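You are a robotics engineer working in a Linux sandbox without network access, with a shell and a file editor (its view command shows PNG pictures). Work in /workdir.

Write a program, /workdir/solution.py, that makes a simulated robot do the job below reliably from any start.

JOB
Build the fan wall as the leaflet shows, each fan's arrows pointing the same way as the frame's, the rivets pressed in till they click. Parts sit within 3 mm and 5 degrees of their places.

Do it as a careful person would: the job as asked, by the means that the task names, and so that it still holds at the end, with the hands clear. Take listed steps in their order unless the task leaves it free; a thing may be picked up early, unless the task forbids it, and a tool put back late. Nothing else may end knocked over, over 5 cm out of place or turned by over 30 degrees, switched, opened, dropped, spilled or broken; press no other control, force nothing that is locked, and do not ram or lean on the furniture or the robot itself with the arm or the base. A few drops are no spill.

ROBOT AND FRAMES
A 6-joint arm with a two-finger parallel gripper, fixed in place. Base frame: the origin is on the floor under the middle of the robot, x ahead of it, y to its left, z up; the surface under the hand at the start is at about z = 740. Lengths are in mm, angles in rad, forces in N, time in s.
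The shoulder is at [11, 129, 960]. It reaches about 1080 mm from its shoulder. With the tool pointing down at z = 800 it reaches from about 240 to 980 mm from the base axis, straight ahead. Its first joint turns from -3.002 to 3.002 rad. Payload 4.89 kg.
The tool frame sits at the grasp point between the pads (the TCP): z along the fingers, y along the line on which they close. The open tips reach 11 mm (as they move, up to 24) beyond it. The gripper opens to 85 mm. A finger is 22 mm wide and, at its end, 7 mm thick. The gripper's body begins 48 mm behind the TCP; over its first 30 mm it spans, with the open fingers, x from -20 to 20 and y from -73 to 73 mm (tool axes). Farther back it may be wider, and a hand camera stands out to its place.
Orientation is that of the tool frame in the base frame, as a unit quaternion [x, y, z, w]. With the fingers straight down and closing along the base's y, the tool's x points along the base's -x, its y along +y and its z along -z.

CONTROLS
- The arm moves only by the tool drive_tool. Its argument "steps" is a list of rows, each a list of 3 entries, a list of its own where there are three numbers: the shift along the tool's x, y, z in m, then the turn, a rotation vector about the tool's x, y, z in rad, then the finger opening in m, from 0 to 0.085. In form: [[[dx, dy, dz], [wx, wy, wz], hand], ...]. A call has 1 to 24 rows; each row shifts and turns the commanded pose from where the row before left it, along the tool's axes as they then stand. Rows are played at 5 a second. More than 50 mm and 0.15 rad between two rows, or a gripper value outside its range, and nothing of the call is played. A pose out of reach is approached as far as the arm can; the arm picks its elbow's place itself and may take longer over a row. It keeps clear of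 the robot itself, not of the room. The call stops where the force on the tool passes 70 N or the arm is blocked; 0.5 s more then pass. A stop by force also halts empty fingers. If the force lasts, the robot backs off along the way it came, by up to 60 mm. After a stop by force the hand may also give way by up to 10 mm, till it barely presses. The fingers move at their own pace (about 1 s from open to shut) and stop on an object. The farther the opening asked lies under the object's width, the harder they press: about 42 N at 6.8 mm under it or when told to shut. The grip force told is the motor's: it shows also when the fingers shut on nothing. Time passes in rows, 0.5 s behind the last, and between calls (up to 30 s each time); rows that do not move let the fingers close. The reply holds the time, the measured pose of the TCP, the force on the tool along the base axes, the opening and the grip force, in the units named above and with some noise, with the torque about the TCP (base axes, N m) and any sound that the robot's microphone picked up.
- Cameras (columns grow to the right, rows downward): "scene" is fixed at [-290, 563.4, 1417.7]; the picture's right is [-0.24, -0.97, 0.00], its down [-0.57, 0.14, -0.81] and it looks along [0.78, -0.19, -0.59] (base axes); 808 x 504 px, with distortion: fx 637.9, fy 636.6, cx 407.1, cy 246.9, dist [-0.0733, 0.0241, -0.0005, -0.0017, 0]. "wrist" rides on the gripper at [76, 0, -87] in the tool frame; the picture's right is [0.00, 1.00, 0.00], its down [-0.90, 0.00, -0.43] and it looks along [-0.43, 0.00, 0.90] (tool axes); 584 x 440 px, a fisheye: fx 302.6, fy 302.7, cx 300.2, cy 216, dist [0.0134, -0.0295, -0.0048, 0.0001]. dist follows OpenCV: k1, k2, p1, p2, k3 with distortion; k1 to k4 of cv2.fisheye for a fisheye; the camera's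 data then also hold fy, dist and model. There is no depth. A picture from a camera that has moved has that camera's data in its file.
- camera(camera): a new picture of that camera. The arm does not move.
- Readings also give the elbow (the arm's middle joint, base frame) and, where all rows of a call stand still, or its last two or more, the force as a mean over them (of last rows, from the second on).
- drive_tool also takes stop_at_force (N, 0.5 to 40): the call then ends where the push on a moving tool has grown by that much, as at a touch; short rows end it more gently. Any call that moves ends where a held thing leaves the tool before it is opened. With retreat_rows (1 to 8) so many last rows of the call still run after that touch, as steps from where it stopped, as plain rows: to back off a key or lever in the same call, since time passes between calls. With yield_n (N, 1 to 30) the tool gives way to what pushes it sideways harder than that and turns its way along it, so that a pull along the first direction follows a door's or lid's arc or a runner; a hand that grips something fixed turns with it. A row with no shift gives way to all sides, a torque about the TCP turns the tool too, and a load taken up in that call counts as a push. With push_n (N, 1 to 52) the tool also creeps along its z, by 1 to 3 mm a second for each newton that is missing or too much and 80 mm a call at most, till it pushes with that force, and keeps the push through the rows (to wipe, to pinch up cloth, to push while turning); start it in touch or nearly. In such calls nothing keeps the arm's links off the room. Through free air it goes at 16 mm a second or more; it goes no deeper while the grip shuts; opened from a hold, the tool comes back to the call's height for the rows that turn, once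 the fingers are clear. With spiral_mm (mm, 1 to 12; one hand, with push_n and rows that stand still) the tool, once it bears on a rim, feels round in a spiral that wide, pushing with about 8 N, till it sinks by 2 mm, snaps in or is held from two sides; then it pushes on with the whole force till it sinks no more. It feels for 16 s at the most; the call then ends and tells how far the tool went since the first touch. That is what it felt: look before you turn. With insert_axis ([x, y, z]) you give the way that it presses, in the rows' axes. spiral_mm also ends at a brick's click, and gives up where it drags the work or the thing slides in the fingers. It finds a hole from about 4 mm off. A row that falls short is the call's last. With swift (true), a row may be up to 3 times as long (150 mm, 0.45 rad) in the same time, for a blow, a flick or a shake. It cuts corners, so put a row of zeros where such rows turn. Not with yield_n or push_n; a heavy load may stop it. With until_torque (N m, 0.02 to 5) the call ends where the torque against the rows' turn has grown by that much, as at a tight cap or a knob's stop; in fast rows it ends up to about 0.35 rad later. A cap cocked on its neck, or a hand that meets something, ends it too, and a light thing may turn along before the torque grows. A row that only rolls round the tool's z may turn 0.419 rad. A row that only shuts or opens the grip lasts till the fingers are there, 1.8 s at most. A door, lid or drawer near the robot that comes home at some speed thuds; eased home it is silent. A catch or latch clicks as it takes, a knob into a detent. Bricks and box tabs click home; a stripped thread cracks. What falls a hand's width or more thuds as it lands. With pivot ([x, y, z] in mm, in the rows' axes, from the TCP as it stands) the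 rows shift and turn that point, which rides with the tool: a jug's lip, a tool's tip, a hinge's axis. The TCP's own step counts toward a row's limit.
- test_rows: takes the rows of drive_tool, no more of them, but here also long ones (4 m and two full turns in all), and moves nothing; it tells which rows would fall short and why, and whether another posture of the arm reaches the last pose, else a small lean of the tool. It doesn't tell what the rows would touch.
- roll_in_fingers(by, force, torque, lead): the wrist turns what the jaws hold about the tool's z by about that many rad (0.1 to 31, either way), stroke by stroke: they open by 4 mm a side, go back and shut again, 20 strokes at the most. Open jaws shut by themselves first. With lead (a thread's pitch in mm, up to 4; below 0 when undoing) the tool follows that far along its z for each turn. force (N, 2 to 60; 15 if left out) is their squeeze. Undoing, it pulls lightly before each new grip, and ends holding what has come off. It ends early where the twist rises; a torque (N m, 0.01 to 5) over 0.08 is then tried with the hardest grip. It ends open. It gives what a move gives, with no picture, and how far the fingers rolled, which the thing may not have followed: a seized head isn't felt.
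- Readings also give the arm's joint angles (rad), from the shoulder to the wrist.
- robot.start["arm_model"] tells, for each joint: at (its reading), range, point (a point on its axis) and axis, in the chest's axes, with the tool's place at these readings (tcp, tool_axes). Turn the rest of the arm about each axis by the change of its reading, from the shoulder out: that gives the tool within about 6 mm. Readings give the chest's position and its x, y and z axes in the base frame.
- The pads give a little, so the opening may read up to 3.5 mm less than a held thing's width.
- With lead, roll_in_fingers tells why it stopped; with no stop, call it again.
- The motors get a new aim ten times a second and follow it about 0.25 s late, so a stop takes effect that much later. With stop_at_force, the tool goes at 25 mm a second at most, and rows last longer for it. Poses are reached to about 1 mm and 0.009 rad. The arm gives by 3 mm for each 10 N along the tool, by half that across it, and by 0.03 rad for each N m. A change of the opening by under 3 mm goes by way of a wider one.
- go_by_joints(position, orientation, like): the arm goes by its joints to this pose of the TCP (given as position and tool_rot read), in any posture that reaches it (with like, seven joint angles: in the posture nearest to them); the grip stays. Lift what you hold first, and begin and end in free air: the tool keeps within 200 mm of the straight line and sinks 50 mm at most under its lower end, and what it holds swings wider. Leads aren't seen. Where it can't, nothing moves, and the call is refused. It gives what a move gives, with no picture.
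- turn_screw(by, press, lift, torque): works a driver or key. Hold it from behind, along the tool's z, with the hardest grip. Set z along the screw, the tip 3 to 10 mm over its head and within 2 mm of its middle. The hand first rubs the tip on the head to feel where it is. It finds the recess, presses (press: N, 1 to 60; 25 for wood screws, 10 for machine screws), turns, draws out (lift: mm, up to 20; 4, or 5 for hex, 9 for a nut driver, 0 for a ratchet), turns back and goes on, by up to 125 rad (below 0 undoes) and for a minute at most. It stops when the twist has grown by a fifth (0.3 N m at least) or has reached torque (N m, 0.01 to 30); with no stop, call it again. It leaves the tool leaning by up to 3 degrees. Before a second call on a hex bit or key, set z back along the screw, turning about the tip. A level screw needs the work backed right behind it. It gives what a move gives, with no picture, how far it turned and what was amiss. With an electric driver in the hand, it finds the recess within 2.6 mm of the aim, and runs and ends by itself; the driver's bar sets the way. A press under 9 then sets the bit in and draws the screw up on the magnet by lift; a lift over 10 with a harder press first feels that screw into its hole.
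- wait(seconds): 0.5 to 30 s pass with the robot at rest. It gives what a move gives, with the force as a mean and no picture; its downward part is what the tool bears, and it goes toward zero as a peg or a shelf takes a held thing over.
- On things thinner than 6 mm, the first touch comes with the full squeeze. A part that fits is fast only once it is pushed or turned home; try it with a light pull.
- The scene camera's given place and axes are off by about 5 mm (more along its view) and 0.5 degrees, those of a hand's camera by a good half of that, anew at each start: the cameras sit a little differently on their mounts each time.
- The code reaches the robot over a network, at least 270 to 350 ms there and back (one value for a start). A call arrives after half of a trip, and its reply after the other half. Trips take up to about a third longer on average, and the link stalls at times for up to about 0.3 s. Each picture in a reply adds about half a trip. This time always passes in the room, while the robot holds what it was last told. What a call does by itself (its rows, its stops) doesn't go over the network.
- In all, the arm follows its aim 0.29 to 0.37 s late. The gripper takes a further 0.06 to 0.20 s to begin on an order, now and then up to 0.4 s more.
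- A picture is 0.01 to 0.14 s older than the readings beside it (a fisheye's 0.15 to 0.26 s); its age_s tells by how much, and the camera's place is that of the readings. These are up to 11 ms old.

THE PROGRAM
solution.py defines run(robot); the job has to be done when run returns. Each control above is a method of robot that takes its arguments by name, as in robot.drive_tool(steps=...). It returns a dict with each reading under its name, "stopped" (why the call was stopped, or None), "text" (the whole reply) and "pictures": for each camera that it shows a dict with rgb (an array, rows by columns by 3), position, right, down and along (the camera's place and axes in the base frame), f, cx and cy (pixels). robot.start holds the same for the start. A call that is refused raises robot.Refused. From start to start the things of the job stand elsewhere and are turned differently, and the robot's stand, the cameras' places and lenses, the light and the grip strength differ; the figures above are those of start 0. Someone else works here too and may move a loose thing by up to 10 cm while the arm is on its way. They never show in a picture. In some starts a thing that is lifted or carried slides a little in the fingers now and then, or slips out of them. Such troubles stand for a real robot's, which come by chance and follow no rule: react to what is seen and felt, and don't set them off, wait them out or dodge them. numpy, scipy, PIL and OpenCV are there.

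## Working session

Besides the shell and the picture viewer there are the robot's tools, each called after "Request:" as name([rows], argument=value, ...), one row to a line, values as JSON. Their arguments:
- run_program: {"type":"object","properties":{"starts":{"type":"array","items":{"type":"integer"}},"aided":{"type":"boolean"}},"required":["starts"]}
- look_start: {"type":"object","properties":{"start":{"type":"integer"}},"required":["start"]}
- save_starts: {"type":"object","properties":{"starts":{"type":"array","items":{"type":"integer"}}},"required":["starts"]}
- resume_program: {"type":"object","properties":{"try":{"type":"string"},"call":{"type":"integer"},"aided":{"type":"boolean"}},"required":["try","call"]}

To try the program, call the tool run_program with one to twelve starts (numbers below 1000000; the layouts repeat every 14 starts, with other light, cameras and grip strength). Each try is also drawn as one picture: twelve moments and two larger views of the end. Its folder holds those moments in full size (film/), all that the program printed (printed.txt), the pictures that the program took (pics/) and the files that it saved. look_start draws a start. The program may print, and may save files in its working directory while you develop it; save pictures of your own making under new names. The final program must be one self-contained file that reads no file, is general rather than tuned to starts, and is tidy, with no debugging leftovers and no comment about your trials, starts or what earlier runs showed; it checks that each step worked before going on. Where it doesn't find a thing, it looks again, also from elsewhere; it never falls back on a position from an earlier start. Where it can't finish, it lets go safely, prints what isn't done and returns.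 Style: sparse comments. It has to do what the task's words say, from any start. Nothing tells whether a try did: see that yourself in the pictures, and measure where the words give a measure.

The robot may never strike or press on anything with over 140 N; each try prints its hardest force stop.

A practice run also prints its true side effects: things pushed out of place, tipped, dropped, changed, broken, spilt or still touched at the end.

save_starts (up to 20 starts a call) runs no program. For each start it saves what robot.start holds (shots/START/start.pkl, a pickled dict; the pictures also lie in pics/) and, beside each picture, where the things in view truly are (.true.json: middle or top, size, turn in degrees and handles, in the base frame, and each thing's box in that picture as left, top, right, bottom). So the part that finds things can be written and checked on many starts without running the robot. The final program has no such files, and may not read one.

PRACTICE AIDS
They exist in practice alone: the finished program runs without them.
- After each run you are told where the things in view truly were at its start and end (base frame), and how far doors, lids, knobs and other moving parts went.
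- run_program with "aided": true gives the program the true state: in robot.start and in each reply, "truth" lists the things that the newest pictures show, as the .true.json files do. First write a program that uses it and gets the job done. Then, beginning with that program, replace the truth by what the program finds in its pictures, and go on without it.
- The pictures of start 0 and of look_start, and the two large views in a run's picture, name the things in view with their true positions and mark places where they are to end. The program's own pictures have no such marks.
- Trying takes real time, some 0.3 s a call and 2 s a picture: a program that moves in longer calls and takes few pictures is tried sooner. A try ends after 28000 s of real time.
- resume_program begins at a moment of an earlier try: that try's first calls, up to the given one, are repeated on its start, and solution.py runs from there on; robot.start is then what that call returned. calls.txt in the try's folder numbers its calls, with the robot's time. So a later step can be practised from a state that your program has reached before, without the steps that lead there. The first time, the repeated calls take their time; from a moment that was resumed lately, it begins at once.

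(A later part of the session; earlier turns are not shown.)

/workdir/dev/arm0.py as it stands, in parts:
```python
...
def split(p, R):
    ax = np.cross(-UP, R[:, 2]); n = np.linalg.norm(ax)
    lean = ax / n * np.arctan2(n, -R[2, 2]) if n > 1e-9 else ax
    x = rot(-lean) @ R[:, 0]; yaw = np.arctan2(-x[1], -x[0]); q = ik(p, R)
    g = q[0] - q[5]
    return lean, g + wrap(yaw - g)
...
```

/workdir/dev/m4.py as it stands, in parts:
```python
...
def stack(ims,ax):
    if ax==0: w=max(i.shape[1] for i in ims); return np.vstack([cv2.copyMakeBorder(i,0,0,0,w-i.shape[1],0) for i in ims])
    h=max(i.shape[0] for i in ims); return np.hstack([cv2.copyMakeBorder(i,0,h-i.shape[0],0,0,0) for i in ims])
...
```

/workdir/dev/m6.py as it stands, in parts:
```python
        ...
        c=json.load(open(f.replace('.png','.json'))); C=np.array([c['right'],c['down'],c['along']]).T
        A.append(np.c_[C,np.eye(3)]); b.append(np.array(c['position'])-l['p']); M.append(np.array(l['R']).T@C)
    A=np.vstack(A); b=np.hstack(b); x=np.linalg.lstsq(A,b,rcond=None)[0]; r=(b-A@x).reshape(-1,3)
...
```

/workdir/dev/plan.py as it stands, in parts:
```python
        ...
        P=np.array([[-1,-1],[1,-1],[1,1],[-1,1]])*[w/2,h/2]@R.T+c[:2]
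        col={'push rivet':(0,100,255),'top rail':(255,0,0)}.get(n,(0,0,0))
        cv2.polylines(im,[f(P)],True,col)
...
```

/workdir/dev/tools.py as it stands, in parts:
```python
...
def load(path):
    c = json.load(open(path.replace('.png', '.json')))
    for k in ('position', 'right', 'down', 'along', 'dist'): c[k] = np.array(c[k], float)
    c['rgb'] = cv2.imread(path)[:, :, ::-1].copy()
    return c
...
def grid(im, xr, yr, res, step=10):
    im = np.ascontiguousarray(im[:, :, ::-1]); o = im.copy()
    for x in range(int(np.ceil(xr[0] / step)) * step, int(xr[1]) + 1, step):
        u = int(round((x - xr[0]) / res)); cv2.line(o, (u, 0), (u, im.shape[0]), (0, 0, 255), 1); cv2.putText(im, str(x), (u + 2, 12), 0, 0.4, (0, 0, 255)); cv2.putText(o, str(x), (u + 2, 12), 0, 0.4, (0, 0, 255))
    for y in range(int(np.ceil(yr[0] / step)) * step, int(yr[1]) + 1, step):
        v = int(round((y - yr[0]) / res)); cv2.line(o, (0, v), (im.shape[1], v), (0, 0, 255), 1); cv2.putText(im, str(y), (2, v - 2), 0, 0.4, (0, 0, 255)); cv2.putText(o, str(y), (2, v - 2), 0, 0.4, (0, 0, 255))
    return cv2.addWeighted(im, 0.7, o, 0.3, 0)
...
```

```bash
mkdir -p /workdir/src; cd /workdir; cat > src/a_geometry.py <<'E'
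"""Builds the fan wall: three fans, three guards, the top rail and four rivets, in that order.

Lengths are in mm, angles in rad; a pose is a 4 x 4 matrix in the base frame.
"""
import cv2
import numpy as np
from numpy import cos, pi, radians as deg, sin
from numpy.linalg import inv, norm
from scipy.spatial.transform import Rotation

X, Y, Z = np.eye(3)
TABLE = 740.0


# ---------------------------------------------------------------- geometry

def rot(vector):
    return cv2.Rodrigues(np.asarray(vector, float))[0]


def rotvec(R):
    return Rotation.from_matrix(R).as_rotvec()


def pose(p=(0, 0, 0), R=np.eye(3)):
    T = np.eye(4)
    T[:3, :3], T[:3, 3] = R, p
    return T


def level(p, yaw):
    return pose(p, rot(Z * yaw))


def apply(T, points):
    return np.asarray(points, float) @ T[:3, :3].T + T[:3, 3]


def shifted(T, by):
    return pose(T[:3, 3] + by, T[:3, :3])


def turned(T, vector, about):
    R = rot(vector)
    return pose(about + R @ (T[:3, 3] - about), R @ T[:3, :3])


def apart(A, B):
    return norm(A[:3, 3] - B[:3, 3]), norm(rotvec(A[:3, :3].T @ B[:3, :3]))


def unit(v):
    return v / (norm(v, axis=-1, keepdims=True) + 1e-9)


def bearing(v):
    return np.arctan2(v[1], v[0])


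def toward(yaw):
    return np.array([cos(yaw), sin(yaw), 0])


def wrap(angle):
    return (angle + pi) % (2 * pi) - pi


def ramp(v, low, high):
    return np.clip((v - low) / (high - low), 0, 1)


def box(x, y, z, T=np.eye(4)):
    """A box as its pose and half sizes; a single number for a range means that far to both sides."""
    low, high = np.array([(-r, r) if np.isscalar(r) else r for r in (x, y, z)], float).T
    return T @ pose((low + high) / 2), (high - low) / 2


def first_hit(origin, rays, boxes):
    """The multiple of each ray at which it first enters a box."""
    first = np.full(len(rays), np.inf)
    for T, half in boxes:
        start, along = (origin - T[:3, 3]) @ T[:3, :3], rays @ T[:3, :3] + 1e-9
        a, b = (-half - start) / along, (half - start) / along
        enter, leave = np.minimum(a, b).max(1), np.maximum(a, b).min(1)
        first = np.where((enter < leave) & (leave > 0), np.minimum(first, enter), first)
    return first


def clearance(balls, boxes):
    """The least gap between balls (x, y, z, radius) and the boxes or the table."""
    gap = (balls[:, 2] - TABLE - balls[:, 3]).min()
    if boxes:
        T, half = map(np.array, zip(*boxes))
        local = (balls[None, :, :3] - T[:, None, :3, 3]) @ T[:, :3, :3]
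        gap = min(gap, (norm(np.maximum(abs(local) - half[:, None], 0), axis=2) - balls[:, 3]).min())
    return gap


def placed(T, balls):
    return np.c_[apply(T, balls[:, :3]), balls[:, 3]]


E
cat > src/b_shapes.py <<'E'
# ---------------------------------------------------------------- the things

# Weights of red, green and blue that are greater inside an outline than outside it.
PALE, DARK, BLUE, ORANGE, HOLE = (1, 0, 0), (0, -1, 0), (-.7, 0, .7), (.7, -.7, 0), (0, 0, -1)


def edge(a, b, face, other, colour, painted, step):
    """Rows of: point, direction, the normals of the two faces that meet there, colour, painted."""
    n = max(1, int(round(norm(b - a) / step)))
    t = np.arange(1, n + 1)[:, None] / (n + 1)
    return np.c_[a + t * (b - a), np.tile(np.r_[unit(b - a), face, other, colour, painted], (n, 1))]


def sides(corners):
    corners = np.array(corners, float)
    return zip(corners, np.roll(corners, -1, 0))


def drawn(corners, z, colour, step=3):
    """The outline of a mark on a top face; corners run anticlockwise."""
    return np.vstack([edge(np.r_[a, z], np.r_[b, z], Z, np.cross(unit(np.r_[b - a, 0]), Z), colour, 1, step)
                      for a, b in sides(corners)])


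def prism(corners, low, high, colour, step=5, R=np.eye(3)):
    rows, lines = [], list(sides(corners))
    normals = [np.cross(unit(np.r_[b - a, 0]), Z) for a, b in lines]
    for i, (a, b) in enumerate(lines):
        rows += [edge(np.r_[a, high], np.r_[b, high], Z, normals[i], colour, 0, step),
                 edge(np.r_[a, low], np.r_[b, low], -Z, normals[i], colour, 0, step),
                 edge(np.r_[a, low], np.r_[a, high], normals[i - 1], normals[i], colour, 0,
                      min(step, (high - low) / 3))]
    rows = np.vstack(rows)
    rows[:, :12] = (rows[:, :12].reshape(-1, 3) @ R.T).reshape(-1, 12)
    return rows


def rect(x, y, at=(0, 0)):
    (x0, x1), (y0, y1) = [(-r, r) if np.isscalar(r) else r for r in (x, y)]
    return np.array([(x0, y0), (x1, y0), (x1, y1), (x0, y1)], float) + at


def circle(r, at=(0, 0), n=12):
    a = np.arange(n) * 2 * pi / n
    return r * np.c_[cos(a), sin(a)] + at


def arrow(x, tail, neck, tip, shaft, head):
    return np.array([(-shaft, tail), (shaft, tail), (shaft, neck), (head, neck), (0, tip), (-head, neck),
                     (-shaft, neck)]) + (x, 0)


def spots(xs, ys):
    return np.array([(x, y) for x in xs for y in ys], float)


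def both(*values):
    return [s * v for v in values for s in (-1, 1)]


def ring(x, y, step):
    return np.vstack([np.linspace(a, b, max(2, int(norm(b - a) / step)), endpoint=False)
                      for a, b in sides(rect(x, y))])


class Shape:
    def __init__(self, name, boxes, edges, twin=None):
        self.name, self.boxes, self.rows = name, boxes, edges
        self.twins = [np.eye(4)] + ([] if twin is None else [pose(R=rot(twin))])
        self.balls = np.vstack([self.fill(T, half) for T, half in boxes])

    @staticmethod
    def fill(T, half):
        r = min(half.min(), 12)
        axes = [np.linspace(r - h, h - r, int(np.ceil((h - r) / max(r, 6))) + 1) for h in half]
        points = np.stack(np.meshgrid(*axes), -1).reshape(-1, 3)
        return np.c_[apply(T, points), np.full(len(points), r)]

    def edges(self, eye):
        return self.rows


class Rivet(Shape):
    """Round things have outlines that depend on where they are seen from."""

    def edges(self, eye):
        front = unit(eye * (1, 1, 0))
        rows = []
        for side in both(np.cross(Z, front)):
            rows += [edge(8.5 * side - 5.5 * Z, 8.5 * side + 5.5 * Z, front, side, ORANGE, 1, 2),
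                     edge(2.6 * side - 20 * Z, 2.6 * side - 7 * Z, front, side, ORANGE, 1, 2)]
        for r, z, n, face in ((8.3, 6.25, 24, Z), (8.3, -6.25, 24, -Z), (.6, -24.75, 8, -Z)):
            rows += [edge(np.r_[a, z], np.r_[b, z], face, unit(np.r_[a + b, 0]), ORANGE, 0, 9)
                     for a, b in sides(circle(r, n=n))]
        rows = np.vstack(rows)
        return rows[(rows[:, 15] > 0) | ((rows[:, 6:9] @ eye > 0) != (rows[:, 9:12] @ eye > 0))]


BAYS, HOLES, ROW = (-98, 0, 98), (-147, -49, 49, 147), 12
POSTS = ((-170, -138.5), (-57.5, -40.5), (40.5, 57.5), (138.5, 170))
UPRIGHT = rot(X * pi / 2)
BOARD = pose((0, -96, 1), rot(X * deg(63)))

FRAME = Shape('frame', [box(180, 55, (0, 4))] + [box(x, (-21.5, 35.5), (4, 85)) for x in POSTS], np.vstack(
    [drawn(rect(180, 55), 4, PALE, 12)] + [drawn(rect(x, (-21.5, 35.5)), 85, PALE, 5) for x in POSTS]
    + [drawn(rect(3.65, 3.65, (x, ROW)), 85, DARK) for x in HOLES]
    + [drawn(arrow(x, -51, -38.2, -25.3, 3.6, 11.1), 4, DARK, 4) for x in BAYS]))
FAN = Shape('fan', [box(40, 19, 40)], np.vstack(
    [prism(rect(40, 19), -40, 40, DARK, 7)] + [drawn(arrow(x, -14, 0, 15.5, 4.3, 12), 40, PALE) for x in both(20.3)]))
GUARD = Shape('guard', [box(40, 2.5, 40), box(13, 2.5, (40, 57))], prism(
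    [(-40, -40), (40, -40), (40, 40), (13, 40), (13, 57), (-13, 57), (-13, 40), (-40, 40)], -2.5, 2.5, PALE,
    7, UPRIGHT), Z * pi)
RAIL = Shape('top rail', [box(170, 15, (0, 10)), box(27, 7, (26, 36)), box(26, 5, (10, 26))], np.vstack(
    [prism(rect(170, 15), 0, 10, BLUE, 8), prism(rect(27, 7), 26, 36, HOLE)]
    + [drawn(circle(3.1, (x, 0), 8), 10, HOLE) for x in both(49, 147, 161.5)]), Z * pi)
RIVET = Rivet('rivet', [box(6, 6, 6.25), box(1.8, 1.8, (-24.75, -6))], None)
RACK = Shape('rack', [box(46, 63, (0, 6)), box(42, 53, (6, 19))], prism(rect(46, 63), 0, 6, DARK), Z * pi)
HOLDER = Shape('holder', [box(88, 20, (0, 26))], prism(rect(88, 20), 0, 26, DARK), Z * pi)
LEAFLET = Shape('leaflet', [box(210, 96.5, (0, 3)), box(210, (0, 297), 2, BOARD), box(150, (-20, 90), (0, 130))],
                drawn(rect(210, 96.5), 2, PALE, 12))


class Rest:
    """A way for a shape to rest on the table, and the marks (look, height, spots) that tell it from above."""

    def __init__(self, shape, T, marks, cell=3.0, turn=deg(5), least=0.62):
        self.shape, self.T, self.marks, self.cell, self.turn, self.least = shape, T, marks, cell, turn, least


FAN_ARROWS = np.vstack([spots(both(20.3), (-10, -5, 1, 6)), spots(both(14.5, 26), [3])])
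FRAME_STANDS = Rest(FRAME, pose(), [
    ('pale', 85, spots(both(49, 146, 163), (-14, -2, 28))),
    ('pale', 4, spots(both(25, 70, 125, 174), both(49))),
    ('clear', 4, ring(189, 64, 45)),
    ('ever dark', 4, spots(BAYS, (-44, -36))),
    ('pale', 4, spots(BAYS, [46]))], 4, deg(2), 0.55)
FAN_STANDS = Rest(FAN, pose(40 * Z), [
    ('dark', 80, np.vstack([spots((-36, 0, 36), (-14, 0, 14)), spots(both(11, 30), (-12, -6, 14))])),
    ('pale', 80, FAN_ARROWS),
    ('clear', 80, ring(46, 25, 20))], 2.5, least=0.55)
GUARD_STANDS = Rest(GUARD, pose(46 * Z), [
    ('pale', 86, spots(both(18, 27, 37), [0])),
    ('pale', 103, spots((-10, 0, 10), [0])),
    ('ever dim', 86, np.vstack([spots(both(20, 35), both(7)), spots(both(44), (0, 0))])),
    ('ever dim', 103, spots((-8, 8), both(7)))], 1.5, deg(3))
RAIL_LIES = Rest(RAIL, pose(), [
    ('blue', 10, spots(both(65, 100, 130, 165), both(9))),
    ('clear', 10, np.vstack([spots(both(60, 110, 160), both(22)), spots(both(177), (-8, 0, 8))])),
    ('dark', 36, spots((-20, 0, 20), [0]))], 3, deg(2))
RIVET_LIES = Rest(RIVET, pose(8.5 * Z, rot(-Y * pi / 2)), [
    ('ever orange', 8.5, spots((-3, 3), (-5, 0, 5))),
    ('ever orange', 8.5, spots((11, 15, 19), [0])),
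    ('ever grey', 8.5, np.vstack([spots((14, 20), both(7)), spots([-13], (-5, 0, 5)), spots([0], both(14))])),
    ('clear', 8.5, circle(24, (9, 0), 10))], 1.5, deg(8), 0.55)
RACK_STANDS = Rest(RACK, pose(), [
    ('ever dark', 6, spots((-40, -15, 15, 40), both(22, 58))),
    ('ever dark', 6, spots(both(42), both(15, 30))),
    ('clear', 6, ring(53, 70, 25))], 3, deg(3))
HOLDER_STANDS = Rest(HOLDER, pose(), [
    ('dark', 26, spots(both(10, 45, 82), both(14))),
    ('clear', 26, ring(95, 27, 22))], 3, deg(3))
LEAFLET_STANDS = Rest(LEAFLET, pose(), [
    ('pale', 10, spots(np.linspace(-200, 200, 11), [-91])),
    ('clear', 0, spots(np.linspace(-200, 200, 11), [-108])),
    ('pale', 80, spots(both(203, 203), [-55])),
    ('ever pale', 2, spots(both(202), (-70, -20, 30, 85))),
    ('clear', 2, spots(both(222), (-90, -60, -20, 30)))], 5, deg(2), 0.55)


class Thing:
    def __init__(self, rest, T):
        self.rest, self.shape, self.T = rest, rest.shape, T
        self.slot = None

    def boxes(self, grow=0.0):
        own = self.shape.boxes + ([box(8.5, 8.5, 6.25)] if self.shape is RIVET and grow >= 0 else [])
        return [(self.T @ T, half + grow) for T, half in own]


def boxes_of(things, grow=0.0):
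    return [b for thing in things for b in thing.boxes(grow)]


def finger_tip(width):
    """How far the fingers reach beyond the TCP."""
    return np.sqrt(57.14 ** 2 - (width / 2 - 4.925) ** 2) - 33.0


def hand_boxes(width):
    w, tip = width / 2, finger_tip(width)
    half = [(11.5, (w - .3, w + 13.5), (tip - 42, tip + .5)), (17, (w, w + 33), (-62, tip - 37)),
            (20, (min(w, 18) - 1, 78), (-95, tip - 52))]
    return [box(x, sorted(s * np.array(y)), z) for x, y, z in half for s in (-1, 1)] + [box(28, 42, (-95, -46))]


E
cat > src/c_vision.py <<'E'
# ---------------------------------------------------------------- seeing

class Mount:
    """The hand camera's nominal pose on the tool, and its correction as measured on the frame."""
    nominal = pose((76.35, 0, -86.8), rot(Y * deg(-25.5)) @ rot(Z * pi / 2))

    def __init__(self):
        self.fix = np.eye(4)


class View:
    def __init__(self, picture, mount=None, width=85.0):
        self.rgb = cv2.GaussianBlur(np.asarray(picture['rgb'], np.float32)[..., :3], (0, 0), 0.6)
        axes = Rotation.from_matrix(np.array([picture[k] for k in ('right', 'down', 'along')], float).T)
        self.given = pose(picture['position'], axes.as_matrix())
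        self.f = np.array([picture['f'], picture.get('fy', picture['f'])])
        self.c = np.array([picture['cx'], picture['cy']])
        self.k = np.r_[picture.get('dist', []), np.zeros(5)]
        self.fisheye = picture.get('model') == 'fisheye'
        self.mount, self.hand = mount, []
        if mount:
            self.tool = self.given @ inv(mount.nominal)
            self.hand = [(self.tool @ T, half) for T, half in hand_boxes(width)]
        self.lit = cv2.erode((cv2.blur(self.rgb.max(2), (5, 5)) > 7).astype(np.uint8), np.ones((9, 9)),
                             borderValue=0).astype(np.float32)
        self.looks = self.classify()

    @property
    def T(self):
        return self.given @ self.mount.fix if self.mount else self.given

    def classify(self):
        """How much each pixel looks like the mat, pale, blue or orange."""
        r, g, b = cv2.split(self.rgb)
        total = r + g + b + 30
        green, blue = (g - r) / total, (b - g) / total
        mat = (green > 0.13) & (blue < 0.08) & (g > 40)
        if mat.sum() < 500:
            mat = green >= np.percentile(green, 95)
        green_mat, blue_mat, light = (np.median(v[mat]) for v in (green, blue, g))
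        is_blue = ramp(blue - blue_mat, 0.11, 0.19)
        is_orange = ramp(-green, 0.04, 0.11) * ramp(-blue, 0.0, 0.05)
        is_mat = ramp(green / max(green_mat, 0.1), 0.45, 0.7) * (1 - is_blue) * ramp(g / light, 0.2, 0.35)
        is_pale = ramp(r / light, 0.6, 0.9) * (1 - is_mat) * (1 - is_blue) * (1 - is_orange)
        return cv2.merge([v.astype(np.float32) for v in (is_mat, is_pale, is_blue, is_orange)])

    def project(self, points):
        T, k = self.T, self.k
        q = (points - T[:3, 3]) @ T[:3, :3]
        if self.fisheye:
            r = np.hypot(q[..., 0], q[..., 1]) + 1e-9
            angle = np.arctan2(r, q[..., 2])
            s = np.minimum(angle, 1.15) ** 2
            xy = q[..., :2] * (angle * (1 + s * (k[0] + s * (k[1] + s * (k[2] + s * k[3])))) / r)[..., None]
        else:
            x, y = (q[..., i] / np.maximum(q[..., 2], 1) for i in (0, 1))
            s = np.minimum(x * x + y * y, 1)
            gain = 1 + s * (k[0] + s * (k[1] + s * k[4]))
            xy = np.stack([x * gain + 2 * k[2] * x * y + k[3] * (s + 2 * x * x),
                           y * gain + 2 * k[3] * x * y + k[2] * (s + 2 * y * y)], -1)
        return xy * self.f + self.c

    @staticmethod
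    def read(image, uv):
        return cv2.remap(image, np.clip(uv, -99, 9999).astype(np.float32), None, cv2.INTER_LINEAR)

    def shows(self, points, boxes):
        eye = self.T[:3, 3]
        inside = self.read(self.lit, self.project(points)[None])[0] > 0.99
        return inside & (first_hit(eye, points - eye, self.hand + boxes) > 1)

    def plan(self, grid, boxes, skip):
        """The looks at a level grid of points, and where the picture shows them."""
        few, eye = grid[::skip, ::skip], self.T[:3, 3]
        open_ = first_hit(eye, few.reshape(-1, 3) - eye, self.hand + boxes).reshape(few.shape[:2]) > 1
        open_ = cv2.erode(open_.astype(np.uint8), np.ones((2, 2)), anchor=(0, 0))
        open_ = np.repeat(np.repeat(open_, skip, 0), skip, 1)[:grid.shape[0], :grid.shape[1]]
        uv = self.project(grid)
        return self.read(self.looks, uv), open_ * (self.read(self.lit, uv) > 0.99)


class Plan:
    """Pictures laid over each other as seen from above, at any height over the table."""

    def __init__(self, views, centre, reach, cell, boxes):
        self.views, self.cell, self.boxes, self.levels = views, cell, boxes, {}
        steps = cell * np.arange(-int(reach / cell), int(reach / cell) + 1)
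        self.grid = np.stack(np.meshgrid(centre[0] + steps, centre[1] + steps, TABLE), -1)[:, :, 0]

    def layer(self, look, height):
        if height not in self.levels:
            skip = max(1, len(self.grid) // 140)
            looks, seen = map(np.array, zip(*[v.plan(self.grid + height * Z, self.boxes, skip) for v in self.views]))
            self.levels[height] = looks, seen.astype(np.float32)
        looks, seen = self.levels[height]
        mat, pale, blue, orange = np.moveaxis(looks, -1, 0)
        value = {'clear': lambda: mat, 'pale': lambda: pale, 'blue': lambda: blue, 'orange': lambda: orange,
                 'dark': lambda: np.maximum(1 - mat - pale - blue - orange, 0), 'dim': lambda: 1 - pale,
                 'grey': lambda: 1 - orange}[look.split()[-1]]() * seen
        count = seen.sum(0)
        ever = look == 'clear' or look.startswith('ever')
        return np.where(count > 0, value.max(0) if ever else value.sum(0) / np.maximum(count, 1), np.nan)


def match(plan, marks, cells, yaws):
    """Scores each cell and yaw by the marks; gives scores, places and yaws of those that come into question."""
    size = len(plan.grid)
    cell, yaw = np.repeat(cells, len(yaws)), np.tile(np.arange(len(yaws)), len(cells))
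    score = np.ones(len(cell), np.float32)
    for look, height, points in marks:
        layer = np.nan_to_num(plan.layer(look, height), nan=0.35).astype(np.float32).ravel()
        total = np.zeros(len(cell), np.float32)
        for x, y in points / plan.cell:
            step = np.rint(x * sin(yaws) + y * cos(yaws)) * size + np.rint(x * cos(yaws) - y * sin(yaws))
            total += layer[cell + step.astype(int)[yaw]]
        total /= len(points)
        keep = total > (0.37 if points is marks[0][2] else 0.15)
        cell, yaw, score = cell[keep], yaw[keep], (score * total)[keep]
    return score ** (1 / len(marks)), plan.grid.reshape(-1, 3)[cell], yaws[yaw]


def search(views, rest, centre, reach, others=(), count=1):
    """The best places within reach where a thing rests in this way, as (score, thing), best first."""
    span = max(norm(points, axis=1).max() for _, _, points in rest.marks)
    boxes = boxes_of(others)
    plan = Plan(views, centre, reach + span + 3 * rest.cell, rest.cell, boxes)
    mat = np.nan_to_num(plan.layer('clear', rest.marks[0][1])) > 0.6
    near_mat = cv2.distanceTransform((~mat).astype(np.uint8), cv2.DIST_L2, 3) * rest.cell < max(span, 110)
    cells = np.flatnonzero(~mat & near_mat & (norm((plan.grid - centre)[..., :2], axis=2) < reach))
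    scores, places, yaws = match(plan, rest.marks, cells, np.arange(0, 2 * pi / len(rest.shape.twins), rest.turn))
    found = []
    while len(scores) and len(found) < count and scores.max() > rest.least - 0.1:
        best = scores.argmax()
        place, yaw = places[best], yaws[best]
        keep = norm(places - place, axis=1) > 0.8 * min(span, 50)
        scores, places, yaws = scores[keep], places[keep], yaws[keep]
        fine = Plan(views, place, span + 4 * rest.cell, rest.cell / 2, boxes)
        cells = np.flatnonzero(norm(fine.grid - place, axis=2) < 2.5 * rest.cell)
        s, p, a = match(fine, rest.marks, cells, yaw + rest.turn * np.linspace(-1.5, 1.5, 13))
        if len(s) and s.max() > rest.least:
            top = s > s.max() - 0.015
            found.append((s.max(), Thing(rest, level(p[top].mean(0), a[top].mean()) @ rest.T)))
    return sorted(found, key=lambda f: -f[0])


def find_edges(view, thing, boxes, window):
    """Model points that the picture should show, and for each the nearest fitting edge across the outline."""
    T, eye = thing.T, view.T[:3, 3]
    rows = thing.shape.edges(apply(inv(T), eye))
    points = apply(T, rows[:, :3])
    along, face, other = (rows[:, i:i + 3] @ T[:3, :3].T for i in (3, 6, 9))
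    sight = unit(eye - points)
    a, b, painted = (face * sight).sum(1), (other * sight).sum(1), rows[:, 15] > 0
    crease = (a > 0.04) & (b > 0.04) & ~painted
    upper = np.round(face[:, 2] - other[:, 2])
    use = ((a > 0.04) | ((b > 0.04) & ~painted)) & ~(crease & (upper == 0)) & (abs((along * sight).sum(1)) < 0.95)
    use &= view.shows(points + sight, boxes + thing.boxes(-0.4))
    colour = np.where(crease[:, None], upper[:, None] / 3, rows[:, 12:15])[use]
    inward = np.where((a > 0.04)[:, None], -other, -face)[use]
    points, along = points[use], along[use]
    if not len(points):
        return points, np.zeros((0, 2)), np.zeros((0, 2)), np.zeros(0), np.zeros(0)
    uv = view.project(points)
    tangent = unit(view.project(points + 0.2 * along) - uv)
    across = tangent[:, ::-1] * (-1, 1)
    across *= np.sign(((view.project(points + 0.2 * inward) - uv) * across).sum(1, keepdims=True) + 1e-9)
    offsets = np.arange(-window - 1, window + 1.1, 0.5)
    line = uv[:, None] + offsets[:, None] * across[:, None]
    profile = sum(view.read(view.rgb, line + s * tangent[:, None]) for s in (-0.7, 0, 0.7)) / 3
    profile = (profile * colour[:, None]).sum(2)
    slope, offsets = (profile[:, 3:] - profile[:, :-3]) / 1.5, (offsets[3:] + offsets[:-3]) / 2
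    left, mid, right = slope[:, :-2], slope[:, 1:-1], slope[:, 2:]
    peaks = np.where((mid >= left) & (mid > right) & (mid > 3), mid, 0)
    k = (np.sqrt(peaks) * np.exp(-(offsets[1:-1] / window) ** 2)).argmax(1)
    i = np.arange(len(k))
    left, mid, right, strength = left[i, k], mid[i, k], right[i, k], peaks[i, k]
    offset = offsets[k + 1] + 0.25 * np.clip((left - right) / (left - 2 * mid + right - 1e-6), -1, 1)
    return points, uv + offset[:, None] * across, across, ramp(strength, 2.9, 12), ~crease[use] * 1.0


def fit(views, thing, spread, others=(), axes=np.eye(3), windows=(5, 3, 2, 2), mount=None):
    """Moves a thing (and, if given, the camera's mount) till its edges lie on those in the pictures.

    spread tells how far it may be off along and about the axes. Gives the share of its outline that fits.
    """
    boxes = boxes_of(others, 1.5)
    weight = 1 / np.r_[spread, 0.25, [4] * 3 + [0.008] * 3 if mount else []] ** 2
    moved, share = np.zeros(len(weight)), 0.0
    for window in windows:
        found = [(view, *find_edges(view, thing, boxes, window)) for view in views]
        found = [(view, apply(inv(thing.T), points), *rest) for view, points, *rest in found if len(points)]
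        if sum(len(f[1]) for f in found) < 12:
            return 0.0
        for scale in (window / 2, window / 3, window / 4):
            H, g, fits = np.diag(weight), -weight * moved, []
            for view, local, seen, across, trust, glows in found:
                points, camera = apply(thing.T, local), view.T
                uv = view.project(points)
                miss = ((seen - uv) * across).sum(1) + moved[6] * glows
                slope = np.stack([((view.project(points + 0.1 * e) - uv) * across).sum(1) for e in np.eye(3)], 1) * 10
                J = np.c_[slope @ axes, np.cross(points - thing.T[:3, 3], slope) @ axes, -glows]
                if mount:
                    J = np.c_[J, -slope @ camera[:3, :3], -np.cross(points - camera[:3, 3], slope) @ camera[:3, :3]]
                w = trust / (1 + (miss / scale) ** 2) ** 2 / 0.5 ** 2
                H, g = H + (J.T * w) @ J, g + (J.T * w) @ miss
                fits.append((abs(miss) < 0.9) & (trust > 0))
            step = np.linalg.solve(H, g)
            moved += step
            thing.T = shifted(turned(thing.T, axes @ step[3:6], thing.T[:3, 3]), axes @ step[:3])
            if mount:
                mount.fix = mount.fix @ pose(step[7:10], rot(step[10:]))
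            share = np.concatenate(fits).mean()
    return share


ON_TABLE = (8, 8, 0.05, 0.0005, 0.0005, 0.1)


E
cat > dev/lib.py <<'E'
import sys,glob,json,time,cv2,numpy as np
for f in sorted(glob.glob('/workdir/src/[a-e]_*.py')): exec(compile(open(f).read(),f,'exec'))
def pic(path):
    c=json.load(open(path.replace('.png','.json'))); c['rgb']=cv2.imread(path)[:,:,::-1].copy(); return c
def draw(view,things,sc=1.5,others=()):
    im=cv2.resize(np.clip(view.rgb,0,255).astype(np.uint8)[:,:,::-1],None,fx=sc,fy=sc,interpolation=cv2.INTER_CUBIC)
    for t in things:
        P,seen,ac,tr,_=find_edges(view,t,boxes_of([o for o in list(things)+list(others) if o is not t],1.5),2)
        if not len(P): continue
        uv=view.project(P); ok=(abs(((seen-uv)*ac).sum(1))<.9)&(tr>0)
        for u,o in zip(uv,ok): cv2.circle(im,tuple(np.rint(((u+.5)*sc-.5)*8).astype(int).tolist()),6,(0,0,255) if o else (255,0,255),-1,cv2.LINE_AA,3)
    return im
def mont(ims,cols,out='v/a.png'):
    h=max(i.shape[0] for i in ims); w=max(i.shape[1] for i in ims)
    ims=[cv2.copyMakeBorder(i,0,h-i.shape[0],0,w-i.shape[1],0) for i in ims]
    while len(ims)%cols: ims.append(ims[0]*0)
    cv2.imwrite('/workdir/'+out,np.vstack([np.hstack(ims[i:i+cols]) for i in range(0,len(ims),cols)]))
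E
cat > dev/t1.py <<'E'
exec(open('/workdir/dev/lib.py').read())
NAMES={'frame':'fan frame','fan':'bay fan','guard':'finger guard','top rail':'top rail','rivet':'push rivet','rack':'guard rack','holder':'rivet holder','leaflet':'leaflet'}
def err(t,truth):
    p=apply(t.T,(0,0,-9.25)) if t.shape is RIVET else t.T[:3,3]
    c=[u for u in truth if u['name']==NAMES[t.shape.name]]
    if not c: return '?'
    u=min(c,key=lambda u:norm(p[:2]-u['centre'][:2])); yaw=bearing(-t.T[:3,2])-pi/2 if t.shape is RIVET else bearing(t.T[:3,0])
    n=len(t.shape.twins); return '%.1f/%.0f'%(norm(p[:2]-u['centre'][:2]),np.degrees(wrap(n*(yaw-deg(u['yaw'])))/n))
if __name__=='__main__':
  for d in sorted(glob.glob('runs/009*')):
    if len(sys.argv)>1 and d[-2:] not in sys.argv: continue
    try: J=json.load(open(d+'/log.json'))
    except: continue
    F=sorted(glob.glob(d+'/pics/*wrist.png')); m=Mount(); truth=J['things']; t0=time.time()
    V=[(l['tag'],View(pic(f),m,l['w'])) for l,f in zip(J['log'],F[1:])]
    sc=View(pic(d+'/pics/000_scene.png')); c0=np.array([550,450,740.])
    r=search([sc],FRAME_STANDS,c0,500); print(d[-2:],'scene',[('%.2f'%s,err(t,truth)) for s,t in r],end=' ')
    over=[v for k,v in V if k=='over']; cal=[v for k,v in V if k=='cal']; known=[]
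    for rest in (FRAME_STANDS,LEAFLET_STANDS):
        r=search(over,rest,c0,650,known,2); print(rest.shape.name,[('%.2f'%s,err(t,truth)) for s,t in r],end=' '); known.append(r[0][1])
    fr=known[0]; s,t=search(cal,FRAME_STANDS,fr.T[:3,3],20)[0]; fr.T=t.T
    q=fit(cal+over,fr,(8,8,1,.002,.002,.1),windows=(8,6,4,3,2,2,2),mount=m)
    print('\n  cal %.2f'%q,err(fr,truth),'z %.2f'%fr.T[2,3],m.fix[:3,3].round(2),(rotvec(m.fix[:3,:3])*1000).round(1),[round(fit([v],Thing(fr.rest,fr.T),ON_TABLE,windows=(2,)),2) for v in cal])
    for rest,n in ((RAIL_LIES,1),(FAN_STANDS,3),(RACK_STANDS,1),(GUARD_STANDS,3),(HOLDER_STANDS,1),(RIVET_LIES,4)):
        t1=time.time()
        r=search(over,rest,*((known[-1].T[:3,3],80) if rest is GUARD_STANDS else (c0,650)),known,n+1); o=[]
        for s,t in r:
            e=err(t,truth); q=fit(over,t,ON_TABLE,known,windows=(3,2,2)); o.append('%.2f %s>%s q%.2f'%(s,e,err(t,truth),q))
        print('  ',rest.shape.name,' | '.join(o),'%.1fs'%(time.time()-t1)); known+=[t for s,t in r[:n]]
    if len(sys.argv)>1: mont([draw(v,known,1.1) for k,v in V[1:10]],3)
E
python3 dev/t1.py 24
```

```text
24 scene [('0.77', '270.3/10')] frame [('0.95', '7.1/1'), ('0.78', '286.9/11')] leaflet [('1.00', '3.9/-0'), ('0.85', '174.5/83')] 
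  cal 0.96 0.8/0 z 740.17 [0.82 3.91 3.31] [-2.8 -2.2 -2.3] [np.float64(0.98), np.float64(0.99), np.float64(0.95), np.float64(0.98)]
   top rail 0.90 1.8/0>0.4/0 q0.76 | 0.65 198.6/0>196.0/0 q0.36 5.6s
   fan 0.95 1.4/-4>0.0/0 q0.99 | 0.95 0.8/-1>0.3/-0 q0.97 | 0.94 4.4/178>2.2/176 q0.47 | 0.76 495.9/9>497.0/4 q0.28 3.3s
   rack 0.98 1.7/-2>0.6/-0 q0.72 | 0.80 85.6/-77>87.6/-75 q0.21 1.5s
   guard 1.00 1.3/-0>1.0/-0 q0.85 | 1.00 1.0/-0>0.5/-0 q0.78 | 0.93 4.1/-2>1.0/-0 q0.86 | 0.82 39.2/4>38.8/4 q0.34 3.1s
   holder 1.00 2.9/-1>0.3/0 q0.90 | 0.89 31.6/-1>31.7/0 q0.55 2.5s
   rivet 0.97 1.2/-1>0.7/-0 q1.00 | 0.96 0.7/2>0.4/5 q0.79 | 0.94 1.6/-1>0.3/1 q0.81 | 0.90 3.1/-2>1.2/2 q0.75 3.2s
```

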